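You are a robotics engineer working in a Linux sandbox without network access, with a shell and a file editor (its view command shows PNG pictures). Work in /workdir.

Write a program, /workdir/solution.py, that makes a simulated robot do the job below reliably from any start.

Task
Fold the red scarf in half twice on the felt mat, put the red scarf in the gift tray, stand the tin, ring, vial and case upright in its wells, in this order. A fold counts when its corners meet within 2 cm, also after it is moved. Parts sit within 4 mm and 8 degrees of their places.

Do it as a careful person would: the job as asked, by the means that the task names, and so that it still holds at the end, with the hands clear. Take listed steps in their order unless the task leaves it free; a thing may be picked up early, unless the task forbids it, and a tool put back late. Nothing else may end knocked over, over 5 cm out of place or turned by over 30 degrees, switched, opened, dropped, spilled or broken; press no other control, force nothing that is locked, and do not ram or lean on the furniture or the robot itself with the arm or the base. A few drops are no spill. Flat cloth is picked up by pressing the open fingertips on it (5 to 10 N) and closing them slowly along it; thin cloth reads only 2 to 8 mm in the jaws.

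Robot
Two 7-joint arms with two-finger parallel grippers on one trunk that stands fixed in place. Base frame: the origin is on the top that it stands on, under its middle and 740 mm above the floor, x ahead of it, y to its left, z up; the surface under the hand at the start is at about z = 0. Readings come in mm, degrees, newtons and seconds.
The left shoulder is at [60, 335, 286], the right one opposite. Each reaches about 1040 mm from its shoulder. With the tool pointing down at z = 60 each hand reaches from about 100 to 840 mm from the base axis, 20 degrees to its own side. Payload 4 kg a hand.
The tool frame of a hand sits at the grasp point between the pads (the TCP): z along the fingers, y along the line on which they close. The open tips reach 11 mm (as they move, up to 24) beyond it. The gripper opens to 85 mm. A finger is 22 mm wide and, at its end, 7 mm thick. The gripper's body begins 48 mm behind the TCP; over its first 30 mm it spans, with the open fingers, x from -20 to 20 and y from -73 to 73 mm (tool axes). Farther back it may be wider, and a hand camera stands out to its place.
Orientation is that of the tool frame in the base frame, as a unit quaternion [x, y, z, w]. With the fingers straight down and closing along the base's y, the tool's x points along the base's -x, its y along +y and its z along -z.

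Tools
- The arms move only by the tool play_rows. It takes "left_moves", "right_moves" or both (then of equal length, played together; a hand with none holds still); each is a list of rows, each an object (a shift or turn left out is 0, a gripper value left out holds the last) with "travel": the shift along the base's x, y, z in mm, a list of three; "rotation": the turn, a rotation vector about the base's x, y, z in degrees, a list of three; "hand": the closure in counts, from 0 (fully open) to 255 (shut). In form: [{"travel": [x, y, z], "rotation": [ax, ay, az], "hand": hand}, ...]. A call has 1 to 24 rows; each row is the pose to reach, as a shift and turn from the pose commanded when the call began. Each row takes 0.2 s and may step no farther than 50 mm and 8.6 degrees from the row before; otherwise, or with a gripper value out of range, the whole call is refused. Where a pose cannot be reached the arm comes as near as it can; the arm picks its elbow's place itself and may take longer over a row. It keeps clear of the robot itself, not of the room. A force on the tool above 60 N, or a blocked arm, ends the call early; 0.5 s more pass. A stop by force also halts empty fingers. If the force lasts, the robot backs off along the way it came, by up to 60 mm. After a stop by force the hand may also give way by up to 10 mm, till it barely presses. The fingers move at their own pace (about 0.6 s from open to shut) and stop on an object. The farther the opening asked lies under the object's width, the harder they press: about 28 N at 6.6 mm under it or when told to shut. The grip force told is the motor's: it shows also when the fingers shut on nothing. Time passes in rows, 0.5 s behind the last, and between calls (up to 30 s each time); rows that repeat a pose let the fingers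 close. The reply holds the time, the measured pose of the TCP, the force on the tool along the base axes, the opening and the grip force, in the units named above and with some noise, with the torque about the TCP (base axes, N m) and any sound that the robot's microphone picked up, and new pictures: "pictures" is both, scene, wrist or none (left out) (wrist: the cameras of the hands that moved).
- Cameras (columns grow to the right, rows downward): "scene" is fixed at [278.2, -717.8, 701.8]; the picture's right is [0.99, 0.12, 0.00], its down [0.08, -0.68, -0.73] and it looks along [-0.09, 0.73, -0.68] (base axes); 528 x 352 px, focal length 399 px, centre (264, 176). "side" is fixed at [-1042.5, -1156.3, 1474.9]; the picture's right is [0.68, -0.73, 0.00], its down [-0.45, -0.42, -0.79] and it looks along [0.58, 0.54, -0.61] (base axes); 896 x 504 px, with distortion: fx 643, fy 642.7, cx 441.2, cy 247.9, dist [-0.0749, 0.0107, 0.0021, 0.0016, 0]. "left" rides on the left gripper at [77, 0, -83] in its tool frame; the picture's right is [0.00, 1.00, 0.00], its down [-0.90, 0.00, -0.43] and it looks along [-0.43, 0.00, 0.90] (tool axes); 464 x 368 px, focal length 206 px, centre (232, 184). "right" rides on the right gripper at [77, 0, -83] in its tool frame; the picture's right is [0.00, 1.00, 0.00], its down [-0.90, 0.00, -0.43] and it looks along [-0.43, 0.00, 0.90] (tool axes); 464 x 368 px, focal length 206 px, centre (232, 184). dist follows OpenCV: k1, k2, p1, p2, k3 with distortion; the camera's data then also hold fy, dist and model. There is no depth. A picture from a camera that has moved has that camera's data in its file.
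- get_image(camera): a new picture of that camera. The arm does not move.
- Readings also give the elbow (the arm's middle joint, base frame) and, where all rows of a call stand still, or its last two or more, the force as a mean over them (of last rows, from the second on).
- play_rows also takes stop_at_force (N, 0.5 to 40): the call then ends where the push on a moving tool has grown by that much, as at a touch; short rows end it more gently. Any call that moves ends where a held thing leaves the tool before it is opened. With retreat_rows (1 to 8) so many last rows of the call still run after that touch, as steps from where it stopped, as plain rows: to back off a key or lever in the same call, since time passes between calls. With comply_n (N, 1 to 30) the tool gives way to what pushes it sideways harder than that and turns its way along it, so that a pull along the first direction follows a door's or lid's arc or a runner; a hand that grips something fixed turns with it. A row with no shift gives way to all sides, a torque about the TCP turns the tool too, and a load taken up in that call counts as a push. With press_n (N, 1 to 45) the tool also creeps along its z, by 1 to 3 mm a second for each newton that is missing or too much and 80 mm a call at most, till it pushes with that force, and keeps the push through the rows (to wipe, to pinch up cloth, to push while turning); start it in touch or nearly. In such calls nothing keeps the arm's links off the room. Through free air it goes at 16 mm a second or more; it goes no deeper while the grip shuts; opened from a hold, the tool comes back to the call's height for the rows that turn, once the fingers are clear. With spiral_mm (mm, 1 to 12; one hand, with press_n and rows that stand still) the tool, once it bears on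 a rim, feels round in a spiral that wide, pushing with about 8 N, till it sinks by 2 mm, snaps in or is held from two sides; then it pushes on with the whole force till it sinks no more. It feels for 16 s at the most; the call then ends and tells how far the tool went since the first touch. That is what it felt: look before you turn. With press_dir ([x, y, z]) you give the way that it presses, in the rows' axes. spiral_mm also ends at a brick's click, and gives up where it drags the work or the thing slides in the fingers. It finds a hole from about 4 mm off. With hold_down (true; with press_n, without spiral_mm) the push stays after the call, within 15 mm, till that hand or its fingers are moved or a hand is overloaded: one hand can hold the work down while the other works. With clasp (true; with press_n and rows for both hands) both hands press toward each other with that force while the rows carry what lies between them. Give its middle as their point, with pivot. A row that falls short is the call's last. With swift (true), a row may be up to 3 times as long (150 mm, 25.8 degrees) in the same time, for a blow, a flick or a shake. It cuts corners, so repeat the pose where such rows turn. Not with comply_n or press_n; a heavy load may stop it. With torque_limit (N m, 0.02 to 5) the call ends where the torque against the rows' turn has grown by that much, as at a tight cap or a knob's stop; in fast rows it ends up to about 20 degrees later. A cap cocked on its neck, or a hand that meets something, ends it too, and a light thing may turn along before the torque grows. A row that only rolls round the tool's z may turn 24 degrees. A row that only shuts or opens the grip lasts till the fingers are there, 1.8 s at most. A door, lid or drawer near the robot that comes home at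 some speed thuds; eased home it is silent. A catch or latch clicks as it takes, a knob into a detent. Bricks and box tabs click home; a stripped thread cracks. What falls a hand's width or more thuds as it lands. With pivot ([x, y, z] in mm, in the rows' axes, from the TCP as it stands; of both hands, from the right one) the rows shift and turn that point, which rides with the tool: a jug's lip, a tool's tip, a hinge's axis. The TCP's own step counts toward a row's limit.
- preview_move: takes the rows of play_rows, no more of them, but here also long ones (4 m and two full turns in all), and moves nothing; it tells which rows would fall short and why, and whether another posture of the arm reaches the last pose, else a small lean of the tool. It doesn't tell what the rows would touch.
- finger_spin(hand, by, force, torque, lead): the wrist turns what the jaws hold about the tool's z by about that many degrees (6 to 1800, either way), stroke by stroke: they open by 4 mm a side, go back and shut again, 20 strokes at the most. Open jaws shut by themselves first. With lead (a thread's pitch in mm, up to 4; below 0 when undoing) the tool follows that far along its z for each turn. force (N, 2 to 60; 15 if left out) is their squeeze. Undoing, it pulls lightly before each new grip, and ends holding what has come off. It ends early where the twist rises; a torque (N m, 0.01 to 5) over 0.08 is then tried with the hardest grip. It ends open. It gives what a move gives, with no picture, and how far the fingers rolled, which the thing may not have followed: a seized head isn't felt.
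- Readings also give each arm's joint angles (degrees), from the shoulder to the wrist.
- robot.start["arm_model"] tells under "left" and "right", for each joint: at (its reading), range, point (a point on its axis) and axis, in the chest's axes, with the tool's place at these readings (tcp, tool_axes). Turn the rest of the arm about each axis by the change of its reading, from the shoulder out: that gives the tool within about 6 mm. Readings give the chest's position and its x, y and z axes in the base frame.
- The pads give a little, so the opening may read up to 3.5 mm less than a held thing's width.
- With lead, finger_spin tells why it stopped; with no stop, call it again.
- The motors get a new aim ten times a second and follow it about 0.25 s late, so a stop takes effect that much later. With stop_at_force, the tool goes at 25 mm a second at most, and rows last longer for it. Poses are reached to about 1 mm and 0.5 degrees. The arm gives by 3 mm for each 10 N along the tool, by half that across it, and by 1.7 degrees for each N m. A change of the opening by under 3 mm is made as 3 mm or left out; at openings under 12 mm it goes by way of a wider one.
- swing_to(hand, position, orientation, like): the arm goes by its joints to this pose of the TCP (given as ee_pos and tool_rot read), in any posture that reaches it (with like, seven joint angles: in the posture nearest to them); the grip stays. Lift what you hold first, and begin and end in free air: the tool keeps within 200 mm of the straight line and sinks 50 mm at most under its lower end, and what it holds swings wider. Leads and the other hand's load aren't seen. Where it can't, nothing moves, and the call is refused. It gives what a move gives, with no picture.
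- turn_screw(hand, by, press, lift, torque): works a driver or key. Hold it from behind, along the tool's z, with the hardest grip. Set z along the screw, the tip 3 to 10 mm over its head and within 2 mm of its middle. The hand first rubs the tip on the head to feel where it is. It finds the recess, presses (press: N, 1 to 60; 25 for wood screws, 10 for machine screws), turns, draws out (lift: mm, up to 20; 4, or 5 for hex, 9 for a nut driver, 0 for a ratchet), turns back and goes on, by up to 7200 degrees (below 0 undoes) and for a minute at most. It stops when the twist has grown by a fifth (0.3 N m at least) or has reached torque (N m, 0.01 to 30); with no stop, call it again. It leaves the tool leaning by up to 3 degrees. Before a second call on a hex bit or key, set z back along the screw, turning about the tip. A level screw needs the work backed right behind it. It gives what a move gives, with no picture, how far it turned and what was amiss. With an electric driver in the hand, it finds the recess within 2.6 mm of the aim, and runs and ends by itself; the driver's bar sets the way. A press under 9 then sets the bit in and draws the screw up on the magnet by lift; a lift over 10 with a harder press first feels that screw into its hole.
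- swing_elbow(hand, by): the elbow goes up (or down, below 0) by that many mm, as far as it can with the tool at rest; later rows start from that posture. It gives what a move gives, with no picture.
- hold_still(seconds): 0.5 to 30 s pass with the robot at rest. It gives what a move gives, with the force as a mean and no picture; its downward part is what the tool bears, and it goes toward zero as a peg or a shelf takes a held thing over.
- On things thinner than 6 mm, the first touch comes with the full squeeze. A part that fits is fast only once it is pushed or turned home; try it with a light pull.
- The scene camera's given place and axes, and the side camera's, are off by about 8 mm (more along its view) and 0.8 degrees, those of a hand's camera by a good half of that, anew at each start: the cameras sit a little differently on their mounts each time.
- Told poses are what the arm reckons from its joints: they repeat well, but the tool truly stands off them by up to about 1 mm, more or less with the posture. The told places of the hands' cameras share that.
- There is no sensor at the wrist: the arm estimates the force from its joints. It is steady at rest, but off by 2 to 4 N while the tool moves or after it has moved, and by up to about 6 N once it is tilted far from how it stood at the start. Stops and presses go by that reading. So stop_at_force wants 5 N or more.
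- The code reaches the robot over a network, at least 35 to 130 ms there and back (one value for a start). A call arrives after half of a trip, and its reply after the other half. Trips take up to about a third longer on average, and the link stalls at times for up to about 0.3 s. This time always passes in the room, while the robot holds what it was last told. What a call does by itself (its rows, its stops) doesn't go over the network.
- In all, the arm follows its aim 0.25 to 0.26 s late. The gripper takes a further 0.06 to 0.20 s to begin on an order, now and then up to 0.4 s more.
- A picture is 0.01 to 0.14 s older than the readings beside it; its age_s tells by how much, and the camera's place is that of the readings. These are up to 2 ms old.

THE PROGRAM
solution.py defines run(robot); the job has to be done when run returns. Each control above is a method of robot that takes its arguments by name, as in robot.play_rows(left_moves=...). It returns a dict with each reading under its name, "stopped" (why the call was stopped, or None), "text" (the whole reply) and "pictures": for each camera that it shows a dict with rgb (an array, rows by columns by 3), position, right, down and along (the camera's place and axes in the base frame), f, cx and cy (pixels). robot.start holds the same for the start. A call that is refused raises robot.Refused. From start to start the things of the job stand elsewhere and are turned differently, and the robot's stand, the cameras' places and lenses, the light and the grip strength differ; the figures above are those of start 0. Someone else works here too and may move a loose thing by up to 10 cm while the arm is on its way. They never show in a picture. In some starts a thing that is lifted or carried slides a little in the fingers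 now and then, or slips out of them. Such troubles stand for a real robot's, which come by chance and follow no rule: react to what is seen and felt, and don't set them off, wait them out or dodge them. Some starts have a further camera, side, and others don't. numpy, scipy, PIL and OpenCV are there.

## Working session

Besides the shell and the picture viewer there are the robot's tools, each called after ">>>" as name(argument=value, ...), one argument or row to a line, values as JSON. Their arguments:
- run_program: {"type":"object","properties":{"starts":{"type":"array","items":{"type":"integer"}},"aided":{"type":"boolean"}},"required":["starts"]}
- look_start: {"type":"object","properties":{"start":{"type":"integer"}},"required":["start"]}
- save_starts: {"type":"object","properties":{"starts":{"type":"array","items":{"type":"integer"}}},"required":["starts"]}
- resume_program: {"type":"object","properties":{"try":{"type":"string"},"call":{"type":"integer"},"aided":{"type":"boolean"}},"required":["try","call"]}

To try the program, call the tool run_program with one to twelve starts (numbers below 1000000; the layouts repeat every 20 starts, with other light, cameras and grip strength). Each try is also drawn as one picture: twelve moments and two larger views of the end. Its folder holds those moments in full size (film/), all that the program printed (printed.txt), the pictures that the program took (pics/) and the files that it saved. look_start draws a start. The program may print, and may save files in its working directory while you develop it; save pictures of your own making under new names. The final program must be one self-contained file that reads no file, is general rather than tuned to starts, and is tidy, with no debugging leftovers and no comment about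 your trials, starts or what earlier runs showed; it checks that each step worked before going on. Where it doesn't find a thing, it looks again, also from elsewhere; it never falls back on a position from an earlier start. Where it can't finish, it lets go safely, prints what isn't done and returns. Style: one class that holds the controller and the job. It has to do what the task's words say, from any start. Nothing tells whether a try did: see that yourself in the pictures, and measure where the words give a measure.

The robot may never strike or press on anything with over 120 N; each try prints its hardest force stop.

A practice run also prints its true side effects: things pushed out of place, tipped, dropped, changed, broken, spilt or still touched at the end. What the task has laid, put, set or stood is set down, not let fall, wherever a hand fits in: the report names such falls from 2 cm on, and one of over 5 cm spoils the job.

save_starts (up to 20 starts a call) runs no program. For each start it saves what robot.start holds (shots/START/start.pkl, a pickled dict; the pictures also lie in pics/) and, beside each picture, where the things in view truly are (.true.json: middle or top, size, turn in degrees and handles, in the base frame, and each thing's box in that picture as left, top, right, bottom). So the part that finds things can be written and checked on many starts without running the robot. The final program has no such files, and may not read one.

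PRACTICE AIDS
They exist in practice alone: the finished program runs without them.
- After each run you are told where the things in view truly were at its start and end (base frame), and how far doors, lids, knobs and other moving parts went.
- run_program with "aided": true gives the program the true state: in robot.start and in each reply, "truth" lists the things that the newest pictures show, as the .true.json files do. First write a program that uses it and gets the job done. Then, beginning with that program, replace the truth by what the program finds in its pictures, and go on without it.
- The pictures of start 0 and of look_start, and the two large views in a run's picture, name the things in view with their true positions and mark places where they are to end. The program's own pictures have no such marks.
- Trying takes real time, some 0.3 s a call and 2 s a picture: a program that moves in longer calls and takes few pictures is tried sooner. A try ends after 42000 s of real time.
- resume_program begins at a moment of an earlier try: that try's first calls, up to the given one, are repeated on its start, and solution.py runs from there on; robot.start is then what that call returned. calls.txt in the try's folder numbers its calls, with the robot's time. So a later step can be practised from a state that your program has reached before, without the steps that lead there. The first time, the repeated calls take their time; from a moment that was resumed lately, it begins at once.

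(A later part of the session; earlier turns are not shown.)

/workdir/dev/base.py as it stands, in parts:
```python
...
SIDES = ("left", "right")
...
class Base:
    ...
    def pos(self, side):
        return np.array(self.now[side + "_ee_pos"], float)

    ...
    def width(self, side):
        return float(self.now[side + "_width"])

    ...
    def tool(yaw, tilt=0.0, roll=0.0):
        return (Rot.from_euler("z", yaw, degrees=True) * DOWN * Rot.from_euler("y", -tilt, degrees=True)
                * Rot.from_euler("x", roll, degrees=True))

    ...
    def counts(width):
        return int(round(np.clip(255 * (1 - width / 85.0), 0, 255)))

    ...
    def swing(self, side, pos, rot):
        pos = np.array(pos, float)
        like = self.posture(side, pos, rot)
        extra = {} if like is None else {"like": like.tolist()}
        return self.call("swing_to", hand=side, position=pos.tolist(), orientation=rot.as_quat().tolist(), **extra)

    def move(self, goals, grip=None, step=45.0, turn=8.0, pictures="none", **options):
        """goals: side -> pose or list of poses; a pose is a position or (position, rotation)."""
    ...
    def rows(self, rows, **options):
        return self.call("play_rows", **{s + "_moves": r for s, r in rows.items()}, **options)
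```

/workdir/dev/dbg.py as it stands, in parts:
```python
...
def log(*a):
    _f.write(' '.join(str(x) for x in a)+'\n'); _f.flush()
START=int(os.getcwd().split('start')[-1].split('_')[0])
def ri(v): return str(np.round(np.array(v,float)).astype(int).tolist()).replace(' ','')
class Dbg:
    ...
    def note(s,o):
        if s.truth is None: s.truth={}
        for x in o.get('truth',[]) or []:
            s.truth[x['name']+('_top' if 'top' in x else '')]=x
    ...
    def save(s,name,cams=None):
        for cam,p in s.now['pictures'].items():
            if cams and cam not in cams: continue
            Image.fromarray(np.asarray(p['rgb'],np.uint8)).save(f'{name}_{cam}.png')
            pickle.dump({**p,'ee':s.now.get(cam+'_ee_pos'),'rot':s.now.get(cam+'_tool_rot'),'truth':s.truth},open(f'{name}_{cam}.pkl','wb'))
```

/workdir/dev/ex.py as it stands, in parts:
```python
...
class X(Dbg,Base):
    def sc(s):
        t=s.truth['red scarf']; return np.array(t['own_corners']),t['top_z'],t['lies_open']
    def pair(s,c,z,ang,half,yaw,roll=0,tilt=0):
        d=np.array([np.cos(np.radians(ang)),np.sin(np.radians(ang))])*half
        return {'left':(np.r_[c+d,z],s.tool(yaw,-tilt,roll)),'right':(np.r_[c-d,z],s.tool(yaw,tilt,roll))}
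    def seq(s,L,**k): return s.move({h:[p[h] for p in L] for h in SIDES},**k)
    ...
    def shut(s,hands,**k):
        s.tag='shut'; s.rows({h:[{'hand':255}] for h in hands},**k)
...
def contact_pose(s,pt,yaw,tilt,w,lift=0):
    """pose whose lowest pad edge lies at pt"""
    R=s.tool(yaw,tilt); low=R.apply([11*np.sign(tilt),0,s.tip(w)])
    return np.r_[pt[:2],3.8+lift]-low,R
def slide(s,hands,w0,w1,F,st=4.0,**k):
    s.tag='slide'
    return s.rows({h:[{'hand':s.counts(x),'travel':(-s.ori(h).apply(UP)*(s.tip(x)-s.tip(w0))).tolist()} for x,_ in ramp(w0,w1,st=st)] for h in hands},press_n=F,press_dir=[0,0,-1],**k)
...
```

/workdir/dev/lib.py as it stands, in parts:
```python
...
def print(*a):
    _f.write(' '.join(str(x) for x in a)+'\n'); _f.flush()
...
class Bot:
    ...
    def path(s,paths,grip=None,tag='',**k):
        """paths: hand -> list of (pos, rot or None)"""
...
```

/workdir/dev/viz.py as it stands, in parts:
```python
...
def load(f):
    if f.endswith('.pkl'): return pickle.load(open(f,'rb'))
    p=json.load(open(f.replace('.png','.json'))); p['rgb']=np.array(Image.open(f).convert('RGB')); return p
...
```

View /workdir/runs/013_start160/film.png

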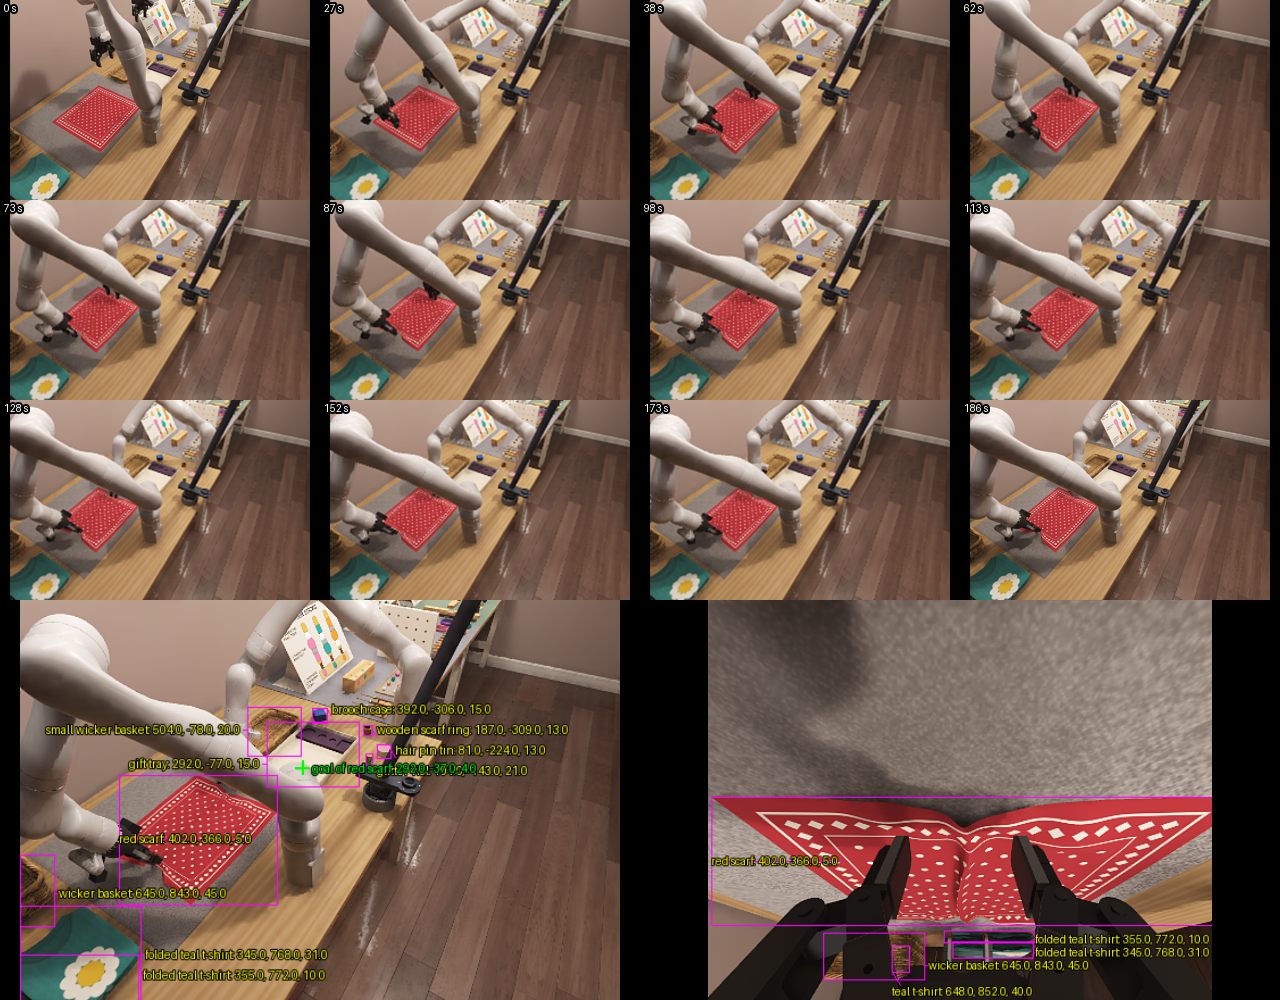

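```bash
cd /workdir; ls; cat dev/base.py
```

```text
an.py
dev
lg.py
pics
runs
sheet.py
shots
solution.py
start0
tbl.py
"""Motion layer (dev copy)."""
import numpy as np
from scipy.spatial.transform import Rotation as Rot

SIDES = ("left", "right")
DOWN = Rot.from_quat([0, 1, 0, 0])
UP = np.array([0.0, 0.0, 1.0])


class Base:
    def __init__(self, robot):
        self.robot = robot
        self.now = robot.start
        self.model = {s: {k: np.array(v, float) for k, v in robot.start["arm_model"][s].items()} for s in SIDES}
        self.chest = np.array(robot.start["chest position"], float)
        self.chest_axes = np.array(robot.start["chest axes"], float).T

    def call(self, name, **args):
        reply = getattr(self.robot, name)(**args)
        if "left_ee_pos" in reply:
            self.now = reply
        return reply

    def pos(self, side):
        return np.array(self.now[side + "_ee_pos"], float)

    def ori(self, side):
        return Rot.from_quat(self.now[side + "_tool_rot"])

    def joints(self, side):
        return np.array(self.now[side + "_joint angles"], float)

    def width(self, side):
        return float(self.now[side + "_width"])

    @staticmethod
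    def tool(yaw, tilt=0.0, roll=0.0):
        return (Rot.from_euler("z", yaw, degrees=True) * DOWN * Rot.from_euler("y", -tilt, degrees=True)
                * Rot.from_euler("x", roll, degrees=True))

    @staticmethod
    def counts(width):
        return int(round(np.clip(255 * (1 - width / 85.0), 0, 255)))

    @staticmethod
    def tip(width):
        return 24.0 - 13.0 * (width / 85.0) ** 2

    def chain(self, side, q):
        m = self.model[side]
        turn, shift = self.chest_axes, self.chest
        points, axes = np.empty((7, 3)), np.empty((7, 3))
        steps = Rot.from_rotvec(m["axis"] * np.radians(q - m["at"])[:, None]).as_matrix()
        for i in range(7):
            points[i] = turn @ m["point"][i] + shift
            axes[i] = turn @ m["axis"][i]
            turn = turn @ steps[i]
            shift = points[i] - turn @ m["point"][i]
        return turn @ m["tcp"] + shift, turn @ m["tool_axes"].T, points, axes

    def solve(self, side, pos, rot, seed, margin=4.0):
        lo, hi = self.model[side]["range"].T + np.array([[margin], [-margin]])
        q, goal = np.clip(seed, lo, hi), rot.as_matrix()
        for step in range(60):
            tcp, axes_now, points, axes = self.chain(side, q)
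            err = np.r_[(pos - tcp) / 300.0, Rot.from_matrix(goal @ axes_now.T).as_rotvec()]
            if np.abs(err).max() < 2e-3 and step > 5:
                return q
            jac = np.vstack([np.cross(axes, tcp - points).T / 300.0, axes.T])
            inv = jac.T @ np.linalg.inv(jac @ jac.T + 2e-3 * np.eye(6))
            wish = np.zeros(7)
            wish[2] = -0.3 * np.radians(q[2]) * (step < 25)
            dq = inv @ err + wish - inv @ (jac @ wish)
            q = np.clip(q + np.degrees(dq * min(1.0, 0.4 / max(np.abs(dq).max(), 1e-9))), lo, hi)
        return None

    def posture(self, side, pos, rot):
        """Elbow-up joint angles for a tool pose, or None."""
        m = self.model[side]
        wrist = pos - 309.0 * rot.apply(UP)
        reach = wrist - (self.chest + m["point"][1])
        q = np.array([np.degrees(np.arctan2(reach[1], reach[0])) * np.sign(m["axis"][0][2]), 25, 0, 100, 0, 55, 0.0])
        _, now, _, axes = self.chain(side, q)
        twist = Rot.from_matrix(rot.as_matrix() @ now.T).as_quat()
        q[6] = (np.degrees(2 * np.arctan2(twist[:3] @ axes[6], twist[3])) + 180) % 360 - 180
        return self.solve(side, pos, rot, q)

    def swing(self, side, pos, rot):
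        pos = np.array(pos, float)
        like = self.posture(side, pos, rot)
        extra = {} if like is None else {"like": like.tolist()}
        return self.call("swing_to", hand=side, position=pos.tolist(), orientation=rot.as_quat().tolist(), **extra)

    def move(self, goals, grip=None, step=45.0, turn=8.0, pictures="none", **options):
        """goals: side -> pose or list of poses; a pose is a position or (position, rotation)."""
        paths = {s: [g if isinstance(g, tuple) else (g, None) for g in (v if isinstance(v, list) else [v])]
                 for s, v in goals.items()}
        last = {s: (self.pos(s), self.ori(s)) for s in paths}
        rows = []
        for k in range(len(next(iter(paths.values())))):
            legs = {s: (np.array(p[k][0], float), last[s][1] if p[k][1] is None else p[k][1]) for s, p in paths.items()}
            spin = {s: (legs[s][1] * last[s][1].inv()).as_rotvec() for s in paths}
            n = max(1, *(int(np.ceil(max(np.linalg.norm(legs[s][0] - last[s][0]) / step,
                                         np.degrees(np.linalg.norm(spin[s])) / turn))) for s in paths))
            for f in np.arange(1, n + 1) / n:
                rows.append({s: (last[s][0] + f * (legs[s][0] - last[s][0]), Rot.from_rotvec(f * spin[s]) * last[s][1])
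                             for s in paths})
            last = legs
        for first in range(0, len(rows), 24):
            args = {}
            for s in paths:
                here, facing = self.pos(s), self.ori(s)
                args[s + "_moves"] = [{"travel": (r[s][0] - here).tolist(),
                                       "rotation": np.degrees((r[s][1] * facing.inv()).as_rotvec()).tolist()}
                                      for r in rows[first:first + 24]]
                if grip is not None:
                    for row in args[s + "_moves"]:
                        row["hand"] = self.counts(grip)
            reply = self.call("play_rows", pictures=pictures if first + 24 >= len(rows) else "none", **args, **options)
            if reply["stopped"] or "out of reach" in reply["text"]:
                return False
        return True

    def rows(self, rows, **options):
        return self.call("play_rows", **{s + "_moves": r for s, r in rows.items()}, **options)
```

```bash
cd /workdir; cat dev/dbg.py dev/ex.py dev/viz.py; cat solution.py; cat lg.py an.py sheet.py
```

```text
import os,time,pickle,numpy as np
from PIL import Image
_f=open('log.txt','w')
def log(*a):
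    _f.write(' '.join(str(x) for x in a)+'\n'); _f.flush()
START=int(os.getcwd().split('start')[-1].split('_')[0])
def ri(v): return str(np.round(np.array(v,float)).astype(int).tolist()).replace(' ','')
class Dbg:
    n=0; tag=''; truth=None
    def note(s,o):
        if s.truth is None: s.truth={}
        for x in o.get('truth',[]) or []:
            s.truth[x['name']+('_top' if 'top' in x else '')]=x
    def call(s,name,**k):
        t=time.time(); s.n+=1
        try: o=super().call(name,**k)
        except s.robot.Refused as e:
            log(f'[{s.n} {s.tag} {name}] REFUSED',e); raise
        line=f"[{s.n} {s.tag} {name.replace('play_rows','')}] r{time.time()-t:.0f} t={o.get('clock')}"
        if 'left_ee_pos' in o:
            for h in ('left','right'):
                if h+'_moves' in k or k.get('hand')==h: line+=f" {h[0]}{ri(o[h+'_ee_pos'])} F{ri(o[h+'_contact_force'])} w{o[h+'_width']} g{o[h+'_grip_force']:.0f} q{ri(o[h+'_joint angles'])}"
        s.note(o)
        for x in o.get('truth',[]) or []:
            if x['name']=='red scarf': line+=f" S{ri(x['own_corners'])} top{x['top_z']:.0f} op{x['lies_open']}"
        extra=[l for l in o['text'].split('\n') if not l.startswith(('clock','left_','right_','chest','left joints allow','right joints allow','left mean','right mean'))]
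        log(line,*extra)
        return o
    def save(s,name,cams=None):
        for cam,p in s.now['pictures'].items():
            if cams and cam not in cams: continue
            Image.fromarray(np.asarray(p['rgb'],np.uint8)).save(f'{name}_{cam}.png')
            pickle.dump({**p,'ee':s.now.get(cam+'_ee_pos'),'rot':s.now.get(cam+'_tool_rot'),'truth':s.truth},open(f'{name}_{cam}.pkl','wb'))
from base import *
from dbg import *
class X(Dbg,Base):
    def sc(s):
        t=s.truth['red scarf']; return np.array(t['own_corners']),t['top_z'],t['lies_open']
    def pair(s,c,z,ang,half,yaw,roll=0,tilt=0):
        d=np.array([np.cos(np.radians(ang)),np.sin(np.radians(ang))])*half
        return {'left':(np.r_[c+d,z],s.tool(yaw,-tilt,roll)),'right':(np.r_[c-d,z],s.tool(yaw,tilt,roll))}
    def seq(s,L,**k): return s.move({h:[p[h] for p in L] for h in SIDES},**k)
    def touch(s,at,w,F,z=3):
        s.tag='down'; s.move({h:[(np.r_[p[:2],s.tip(w)+z+25],r),(np.r_[p[:2],s.tip(w)+z+3],r)] for h,(p,r) in at.items()},grip=w)
        s.tag='press'; s.rows({h:[{}]*4 for h in at},press_n=F,press_dir=[0,0,-1])
    def close(s,hands,prof,F):
        s.tag='close'; s.rows({h:[{'hand':s.counts(w),'rotation':[0,0,a]} for w,a in prof] for h in hands},press_n=F,press_dir=[0,0,-1])
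    def shut(s,hands,**k):
        s.tag='shut'; s.rows({h:[{'hand':255}] for h in hands},**k)
def ramp(w0,w1,a0=0,a1=0,st=4.5,n=None):
    n=n or max(1,int(round(abs(w0-w1)/st))); return [(w0+(w1-w0)*(i+1)/n,a0+(a1-a0)*(i+1)/n) for i in range(n)]
def closeall(s,hands,st,F,end=8):
    for i in range(4):
        w=max(s.width(h) for h in hands)
        if w<end+4: break
        s.close(hands,ramp(w,end,st=st),F)
X.closeall=closeall
def edge(s,at,d,g,prof,F,pics='none'):
    """at: hand->(edge point xy, inward xy, yaw). prof: list of (w, roll); inner finger stays put"""
    def pose(h,w,roll):
        e,u,yaw=at[h]; u=np.r_[u,0]; R=Rot.from_rotvec(np.cross(UP,u)*np.radians(roll))
        inner=R.apply(u*w/2-UP*s.tip(w)); outer=R.apply(-u*w/2-UP*s.tip(w))
        p=np.r_[e,0]+u*d-inner; p[2]=3+max(1-inner[2],-outer[2])
        return p,R*s.tool(yaw)
    w0,r0=d+g,prof[0][1]; P0={h:pose(h,w0,r0) for h in at}
    s.tag='down'; s.move({h:[(p+[0,0,30],r),(p+[0,0,3],r)] for h,(p,r) in P0.items()},grip=w0)
    s.tag='press'; s.rows({h:[{}]*4 for h in at},press_n=F,press_dir=[0,0,-1])
    s.tag='close'
    s.rows({h:[{'hand':s.counts(w),'travel':(pose(h,w,r)[0]-P0[h][0]).tolist(),'rotation':np.degrees((pose(h,w,r)[1]*P0[h][1].inv()).as_rotvec()).tolist()} for w,r in prof] for h in at},press_n=F,press_dir=[0,0,-1],pictures=pics)
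X.edge=edge
def contact_pose(s,pt,yaw,tilt,w,lift=0):
    """pose whose lowest pad edge lies at pt"""
    R=s.tool(yaw,tilt); low=R.apply([11*np.sign(tilt),0,s.tip(w)])
    return np.r_[pt[:2],3.8+lift]-low,R
def slide(s,hands,w0,w1,F,st=4.0,**k):
    s.tag='slide'
    return s.rows({h:[{'hand':s.counts(x),'travel':(-s.ori(h).apply(UP)*(s.tip(x)-s.tip(w0))).tolist()} for x,_ in ramp(w0,w1,st=st)] for h in hands},press_n=F,press_dir=[0,0,-1],**k)
X.contact_pose=contact_pose; X.slide=slide
import numpy as np, cv2, pickle, json
from PIL import Image
def load(f):
    if f.endswith('.pkl'): return pickle.load(open(f,'rb'))
    p=json.load(open(f.replace('.png','.json'))); p['rgb']=np.array(Image.open(f).convert('RGB')); return p
def proj(p,P):
    d=np.asarray(P,float)-np.array(p['position']); z=d@np.array(p['along'])
    return np.stack([p['cx']+p['f']*(d@np.array(p['right']))/z,p['cy']+p['f']*(d@np.array(p['down']))/z],-1)
def ortho(p,x0,x1,y0,y1,z=3,s=2):
    # rows: x increasing downward, columns: y increasing to the right
    X,Y=np.meshgrid(np.arange(x0,x1,1/s),np.arange(y0,y1,1/s),indexing='ij')
    uv=proj(p,np.stack([X,Y,np.full_like(X,z)],-1)).astype(np.float32)
    return cv2.remap(np.asarray(p['rgb'],np.uint8),uv[...,0]-.5,uv[...,1]-.5,cv2.INTER_CUBIC)
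import sys; sys.path.insert(0,'/workdir/dev')
from ex import *
def run(robot):
    b=X(robot); b.note(robot.start); rng=np.random.default_rng(START)
    c=np.array(b.truth['red scarf']['centre'][:2]); Y={'left':270,'right':90}
    for h,sg in (('left',1),('right',-1)): b.swing(h,np.r_[c+[0,sg*165],100],b.tool(Y[h]))
    for k in range(14):
        h=SIDES[k%2]; i0,i1=(0,3) if h=='left' else (1,2)
        F,w,tilt,ins,off=[rng.choice(v).item() for v in ((10,20,30,44),(28,36,44,52),(0,12,25),(3,12,21,30),(0,0,6,12))]
        C,t0,_=b.sc(); e=(C[i0,:2]+C[i1,:2])/2; pt=e+[off,-ins if h=='left' else ins]; g=lambda:round(360-np.linalg.norm(b.sc()[0][i0]-b.sc()[0][i1])); g0=g()
        b.tag='down'; b.move({h:[b.contact_pose(pt,Y[h],tilt,w,30),b.contact_pose(pt,Y[h],tilt,w,1)]},grip=w)
        b.tag='press'; b.rows({h:[{}]*4},press_n=F,press_dir=[0,0,-1]); f=b.now[h+'_contact_force'][2]
        b.slide([h],w,max(w-20-F/7,5),F); t1=b.sc()[1]; w1=b.width(h); g1=g()
        b.rows({h:[{}]*3},press_n=10,press_dir=[0,0,-1])
        b.slide([h],b.width(h),w+14,10); t2=b.sc()[1]
        log('T',k,'F',F,'w',w,'tilt',tilt,'ins',ins,'off',off,'| f',round(f),'t0',t0,'g0',g0,'closed',round(w-w1),'t1',t1,'g1',g1,'t2',t2,'g2',g())
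        b.move({h:b.pos(h)+[0,0,30]})
import sys,re,glob
run=sys.argv[1]; pat=sys.argv[2] if len(sys.argv)>2 else '.'; only=sys.argv[3:] 
for f in sorted(glob.glob(f'runs/{run}_start*/log.txt'),key=lambda f:int(f.split('start')[1].split('/')[0])):
    st=f.split('start')[1].split('/')[0]
    if only and st not in only: continue
    print('==',st)
    for l in open(f):
        if re.search(pat,l): print(re.sub(r' r\d+ t=[\d.]+','',re.sub(r' q\[[^\]]*\]','',l.rstrip()))[:330])
import sys,glob,numpy as np
def table(run):
    R=[]
    for f in glob.glob(f'runs/{run}_start*/log.txt'):
        for l in open(f):
            if l.startswith('T '):
                t=l.replace('|','').split(); d={'k':int(t[1])}; d.update({a:float(b) for a,b in zip(t[2::2],t[3::2])}); R.append(d)
    return R
import sys
from PIL import Image, ImageDraw
# usage: sheet.py out cols scale files...
out,cols,sc=sys.argv[1],int(sys.argv[2]),float(sys.argv[3]); fs=sys.argv[4:]
ims=[Image.open(f).convert('RGB') for f in fs]
ims=[i.resize((int(i.width*sc),int(i.height*sc)),Image.LANCZOS) for i in ims]
w=max(i.width for i in ims);h=max(i.height for i in ims)
W=Image.new('RGB',(w*cols,h*((len(ims)+cols-1)//cols)))
for k,(i,f) in enumerate(zip(ims,fs)):
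    ImageDraw.Draw(i).text((3,3),f.split('/')[-1],fill=(255,255,0))
    W.paste(i,(w*(k%cols),h*(k//cols)))
W.save(out)
```

View /workdir/start0/pics/000_scene.png

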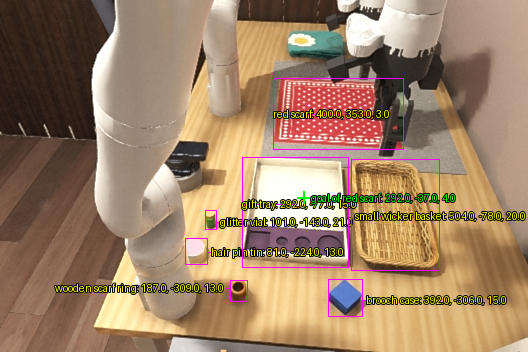

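```bash
cd /workdir; python3 -c "
import json
for t in json.load(open('shots/0/pics/000_scene.true.json')) if isinstance(json.load(open('shots/0/pics/000_scene.true.json')),list) else [json.load(open('shots/0/pics/000_scene.true.json'))]: print(t)
" | cut -c1-900; python3 lg.py 007 . 1 | cut -c1-260
```

```text
{'time_s': 0.0, 'things': [{'name': 'red scarf', 'centre': [400.0, 353.0, 3.0], 'corners': [[220.0, 533.0, 3.0], [220.0, 173.0, 3.0], [580.0, 173.0, 3.0], [580.0, 533.0, 3.0]], 'top_z': 3.0, 'own_corners': [[220.0, 533.0, 3.0], [220.0, 173.0, 3.0], [580.0, 173.0, 3.0], [580.0, 533.0, 3.0]], 'lies_open': 1.0, 'box': [273, 78, 403, 149]}, {'name': 'felt mat', 'top': [460.0, 373.0, 3.0], 'size': [580.0, 540.0], 'yaw': 90.0}, {'name': 'gift tray', 'top': [292.0, -37.0, 4.0], 'size': [214.0, 212.0], 'yaw': 90.0}, {'name': 'hair pin tin', 'centre': [81.0, -224.0, 13.0], 'size': [50.0, 50.0, 25.0], 'yaw': -163.0, 'tilt': 0, 'foot_top_z': [0.0, 25.0], 'box': [185, 238, 207, 264]}, {'name': 'wooden scarf ring', 'centre': [187.0, -309.0, 13.0], 'size': [32.0, 32.0, 26.0], 'yaw': 4.0, 'tilt': 0, 'foot_top_z': [0.0, 26.0], 'box': [230, 280, 247, 301]}, {'name': 'glitter vial', 'centre': [101.0, -143
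== 1
PAR 60 20 7 70
[1 swing swing_to] l[400,513,220] F[-3,0,0] w85.2 g0 S[[220,533,3],[220,173,3],[580,173,3],[580,533,3]] top3 op1.0
[2 swing swing_to] r[400,193,220] F[-1,0,-1] w85.2 g0 S[[220,533,3],[220,173,3],[580,173,3],[580,533,3]] top3 op1.0
[3 over ] l[400,514,60] F[-5,0,0] w60.5 g0 r[400,194,61] F[-2,-1,0] w60.0 g0 S[[220,533,3],[220,173,3],[580,173,3],[580,533,3]] top3 op1.0
[4 down ] l[400,513,28] F[-1,1,2] w60.5 g0 r[400,192,27] F[-2,-1,0] w60.0 g0 S[[220,533,3],[220,173,3],[580,173,3],[580,533,3]] top3 op1.0
[5 press ] l[400,513,24] F[-2,0,1] w60.5 g0 r[400,192,22] F[-3,-2,5] w60.7 g1 S[[220,533,3],[220,173,3],[580,173,3],[580,533,3]] top3 op1.0
[6 close ] l[401,513,28] F[-4,1,7] w7.9 g1 r[400,194,28] F[-2,1,7] w7.9 g1 S[[244,534,3],[247,174,3],[553,174,3],[555,534,3]] top16 op0.88
[7 shut ] l[401,513,28] F[-3,0,7] w1.7 g11 r[400,194,27] F[-2,1,6] w1.7 g11 S[[248,534,3],[250,174,3],[550,174,3],[552,534,3]] top18 op0.87
[8 lift ] l[399,508,98] F[-2,0,1] w1.7 g12 r[399,195,96] F[-1,-1,0] w1.7 g11 S[[276,531,3],[279,171,3],[524,175,3],[519,535,3]] top81 op0.69
[9 lift ] l[400,510,225] F[-2,1,0] w1.7 g12 r[400,197,225] F[0,0,-1] w1.7 g12 S[[390,532,46],[394,173,50],[437,176,52],[430,535,53]] top209 op0.14
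[10 turn ] l[596,63,225] F[-4,1,2] w1.7 g12 r[284,62,225] F[0,0,0] w1.7 g11 S[[622,62,46],[268,94,50],[262,34,48],[620,60,51]] top209 op0.11
[11 lay ] l[596,294,34] F[-3,1,1] w1.7 g12 r[284,293,33] F[-2,-1,1] w1.7 g11 S[[620,171,3],[261,175,3],[261,141,3],[621,145,3]] top17 op0.46
[12 open ] l[597,293,34] F[-3,1,1] w19.9 g0 r[284,293,33] F[-2,-1,1] w19.7 g0 S[[620,170,3],[261,174,3],[261,140,3],[621,145,3]] top13 op0.47
[13 sweep ] l[595,323,200] F[-3,-2,0] w19.7 g0 r[284,322,200] F[-1,0,0] w19.7 g0 S[[620,170,3],[261,174,3],[261,140,3],[621,145,3]] top13 op0.47
[14 swing2 ] l[441,345,200] F[-4,-1,2] w19.7 g0 r[442,106,200] F[-1,0,-1] w19.7 g0 S[[620,170,3],[261,174,3],[261,140,3],[621,145,3]] top13 op0.47
[15 over ] l[441,302,59] F[-3,2,-1] w70.3 g0 r[440,147,59] F[0,1,-2] w70.1 g0 S[[620,170,3],[261,174,3],[261,140,3],[621,145,3]] top13 op0.47
[16 down ] l[440,303,25] F[-2,2,-1] w70.3 g0 r[442,147,27] F[1,-1,0] w70.1 g0 S[[620,170,3],[261,174,3],[261,140,3],[621,145,3]] top13 op0.47
[17 press ] l[441,304,20] F[-4,3,8] w71.3 g2 r[441,147,19] F[-3,-3,5] w70.3 g1 S[[620,170,3],[261,174,3],[261,140,3],[622,144,3]] top12 op0.47
[18 close ] l[441,303,28] F[-4,1,7] w6.7 g0 r[440,149,28] F[-3,1,7] w4.3 g2 S[[589,172,3],[292,179,3],[295,142,3],[580,140,3]] top33 op0.38
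[19 shut ] l[441,303,28] F[-3,0,6] w1.9 g17 r[440,149,28] F[-3,2,7] w1.9 g22 S[[587,173,3],[291,180,3],[297,141,3],[578,140,3]] top33 op0.38
[20 lift2 ] l[440,303,99] F[-5,0,0] w1.9 g17 r[441,144,96] F[0,1,-2] w1.9 g22 S[[552,175,3],[326,177,3],[330,138,3],[544,140,3]] top101 op0.29
[21 lift2 ] l[291,304,224] F[-4,0,0] w1.9 g18 r[290,148,225] F[0,-1,0] w1.9 g22 S[[282,169,55],[277,180,51],[274,141,60],[288,142,69]] top230 op0.06
[22 lay2 ] l[519,303,37] F[-5,-1,3] w1.9 g18 r[520,147,38] F[-2,1,1] w1.9 g22 S[[382,176,5],[371,181,3],[376,140,8],[394,140,8]] top43 op0.2
[23 open ] l[519,303,38] F[-5,-1,3] w25.2 g0 r[520,147,38] F[-2,1,1] w25.2 g0 S[[382,175,4],[371,181,3],[375,141,5],[394,139,6]] top40 op0.21
[24 sweep ] l[430,323,200] F[-3,1,1] w25.2 g0 r[430,127,201] F[-1,0,0] w24.7 g0 S[[382,175,4],[373,183,3],[376,143,8],[394,140,8]] top29 op0.22
```

```bash
cd /workdir; cat > dev/fold.py <<'EOF'
from ex import *
class Fo(X):
    def pinch1(s,at,w,F,st=4.0):
        """at: hand->(xy,yaw,tilt)"""
        hs=list(at)
        s.tag='down'; s.move({h:[s.contact_pose(p,y,t,w,25),s.contact_pose(p,y,t,w,1)] for h,(p,y,t) in at.items()},grip=w)
        s.tag='press'; s.rows({h:[{}]*4 for h in hs},press_n=F,press_dir=[0,0,-1])
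        if F>12:
            s.slide(hs,w,max(w-24,10),F,st); s.rows({h:[{}]*3 for h in hs},press_n=9,press_dir=[0,0,-1]); F=9
        for i in range(3):
            x=max(s.width(h) for h in hs)
            if x<11: break
            s.slide(hs,x,6,F,st)
        top=s.sc()[1]
        s.shut(hs)
        return top
    def pinch(s,at,w,F,name,seqn=False,need=0.35,dw=10):
        tries={h:0 for h in at}; hist={h:[] for h in at}
        todo=list(at)
        for k in range(5):
            for grp in ([[h] for h in todo] if seqn and k==0 else [todo]):
                top=s.pinch1({h:at[h] for h in grp},w+(dw if k else 0),F)
                for h in grp: hist[h].append((s.width(h),round(top)))
            todo=[h for h in at if s.width(h)<need]
            if not todo: break
            s.tag='up'; s.move({h:s.pos(h)+[0,0,25] for h in todo})
            s.rows({h:[{'hand':s.counts(w+dw)}] for h in todo})
        log('P',name,'w',w,'F',F,'seq',seqn,hist)
        return not todo
    def go(s,L,**k):
        for i in range(3):
            if s.seq(L,**k): return True
            if 'left the tool' not in s.now['text']: return False
            d=[sum(np.linalg.norm(p[h][0]-s.pos(h)) for h in SIDES) for p in L]; L=L[min(int(np.argmin(d))+0,len(L)-1):]
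    def report(s,name):
        C,top,op=s.sc(); d=lambda i,j:ri((C[i]-C[j])[:2])
        D=max(np.linalg.norm(C[i]-C[j]) for i in range(4) for j in range(i))
        log('R',name,'C0-C3',d(0,3),'C1-C2',d(1,2),'C0-C1',d(0,1),'C3-C2',d(3,2),'max',round(D),'top',top,'op',op,'W',s.width('left'),s.width('right'))
EOF
cat > solution.py <<'EOF'
import sys; sys.path.insert(0,'/workdir/dev')
from fold import *
def run(robot):
    b=Fo(robot); b.note(robot.start); k=START//20%12
    w=(28,36,50)[k%3]; F=(8,25)[k//3%2]; sq=k//6==1
    c=np.array(b.truth['red scarf']['centre'][:2]); H=163
    for h,sg in (('left',1),('right',-1)): b.swing(h,np.r_[c+[0,sg*H],150],b.tool(270))
    if not b.pinch({'left':(c+[0,H],270,0),'right':(c-[0,H],270,0)},w,F,'f1',sq): return
    b.tag='lift'; b.go([b.pair(c,100,90,H-3,270)]); b.go([b.pair(c,235,90,H-3,270)]); b.report('lift1')
    xm=c[0]+40; ye=max(c[1]-45,140); c0=np.array([xm,ye-230])
    b.tag='turn'; b.go([b.pair(c+(c0-c)*f,235,90-90*f,H-3,270-90*f) for f in np.arange(1,13)/12],step=35)
    b.tag='lay'; b.go([b.pair(c0+[0,y],z,0,H-3,180) for y,z in ((15,200),(165,55),(200,40),(230,36))],step=25); b.report('lay1')
    b.tag='open'; b.rows({h:[{'hand':b.counts(22)}] for h in SIDES})
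    b.tag='sweep'; b.go([b.pair(c0+[0,255],40,0,H-3,180),b.pair(c0+[0,260],90,0,H-3,180),b.pair(c0+[0,200],160,0,H-3,180)]); b.report('fold1')
    C=b.sc()[0]; x2=C[:,0].mean(); yo=max(C[:,1].min(),(C[0,1]+C[1,1])/2,(C[2,1]+C[3,1])/2)+17; yc=ye-8
    m=np.array([x2,(yo+yc)/2]); h2=(yc-yo)/2
    b.tag='swing2'; b.go([{'left':(np.r_[x2+80,yc+40,200],b.tool(135)),'right':(np.r_[x2-80,yo-40,200],b.tool(135))},b.pair(m,200,90,h2+20,90)],pictures='wrist'); b.save('f1')
    if not b.pinch({'left':(m+[0,h2],90,0),'right':(m-[0,h2],90,0)},(45,70)[k%2],8,'f2',dw=5): return
    b.tag='lift'; b.go([b.pair(m,100,90,h2,90)]); m0=m+[-150,0]; b.go([b.pair(m,235,90,h2,90),b.pair(m0,235,90,h2,90)]); b.report('lift2')
    b.tag='lay2'; b.go([b.pair(m0+[x,0],z,90,h2,90) for x,z in ((15,200),(165,55),(200,42),(230,38))],step=25); b.report('lay2')
    b.tag='open'; b.rows({h:[{'hand':b.counts(30)}] for h in SIDES})
    b.tag='up'; b.go([b.pair(m0+[230,0],90,90,h2,90),b.pair(m0+[160,0],200,90,h2+20,90)],pictures='wrist'); b.save('f2'); b.report('fold2')
EOF
```

```text
(no output)
```

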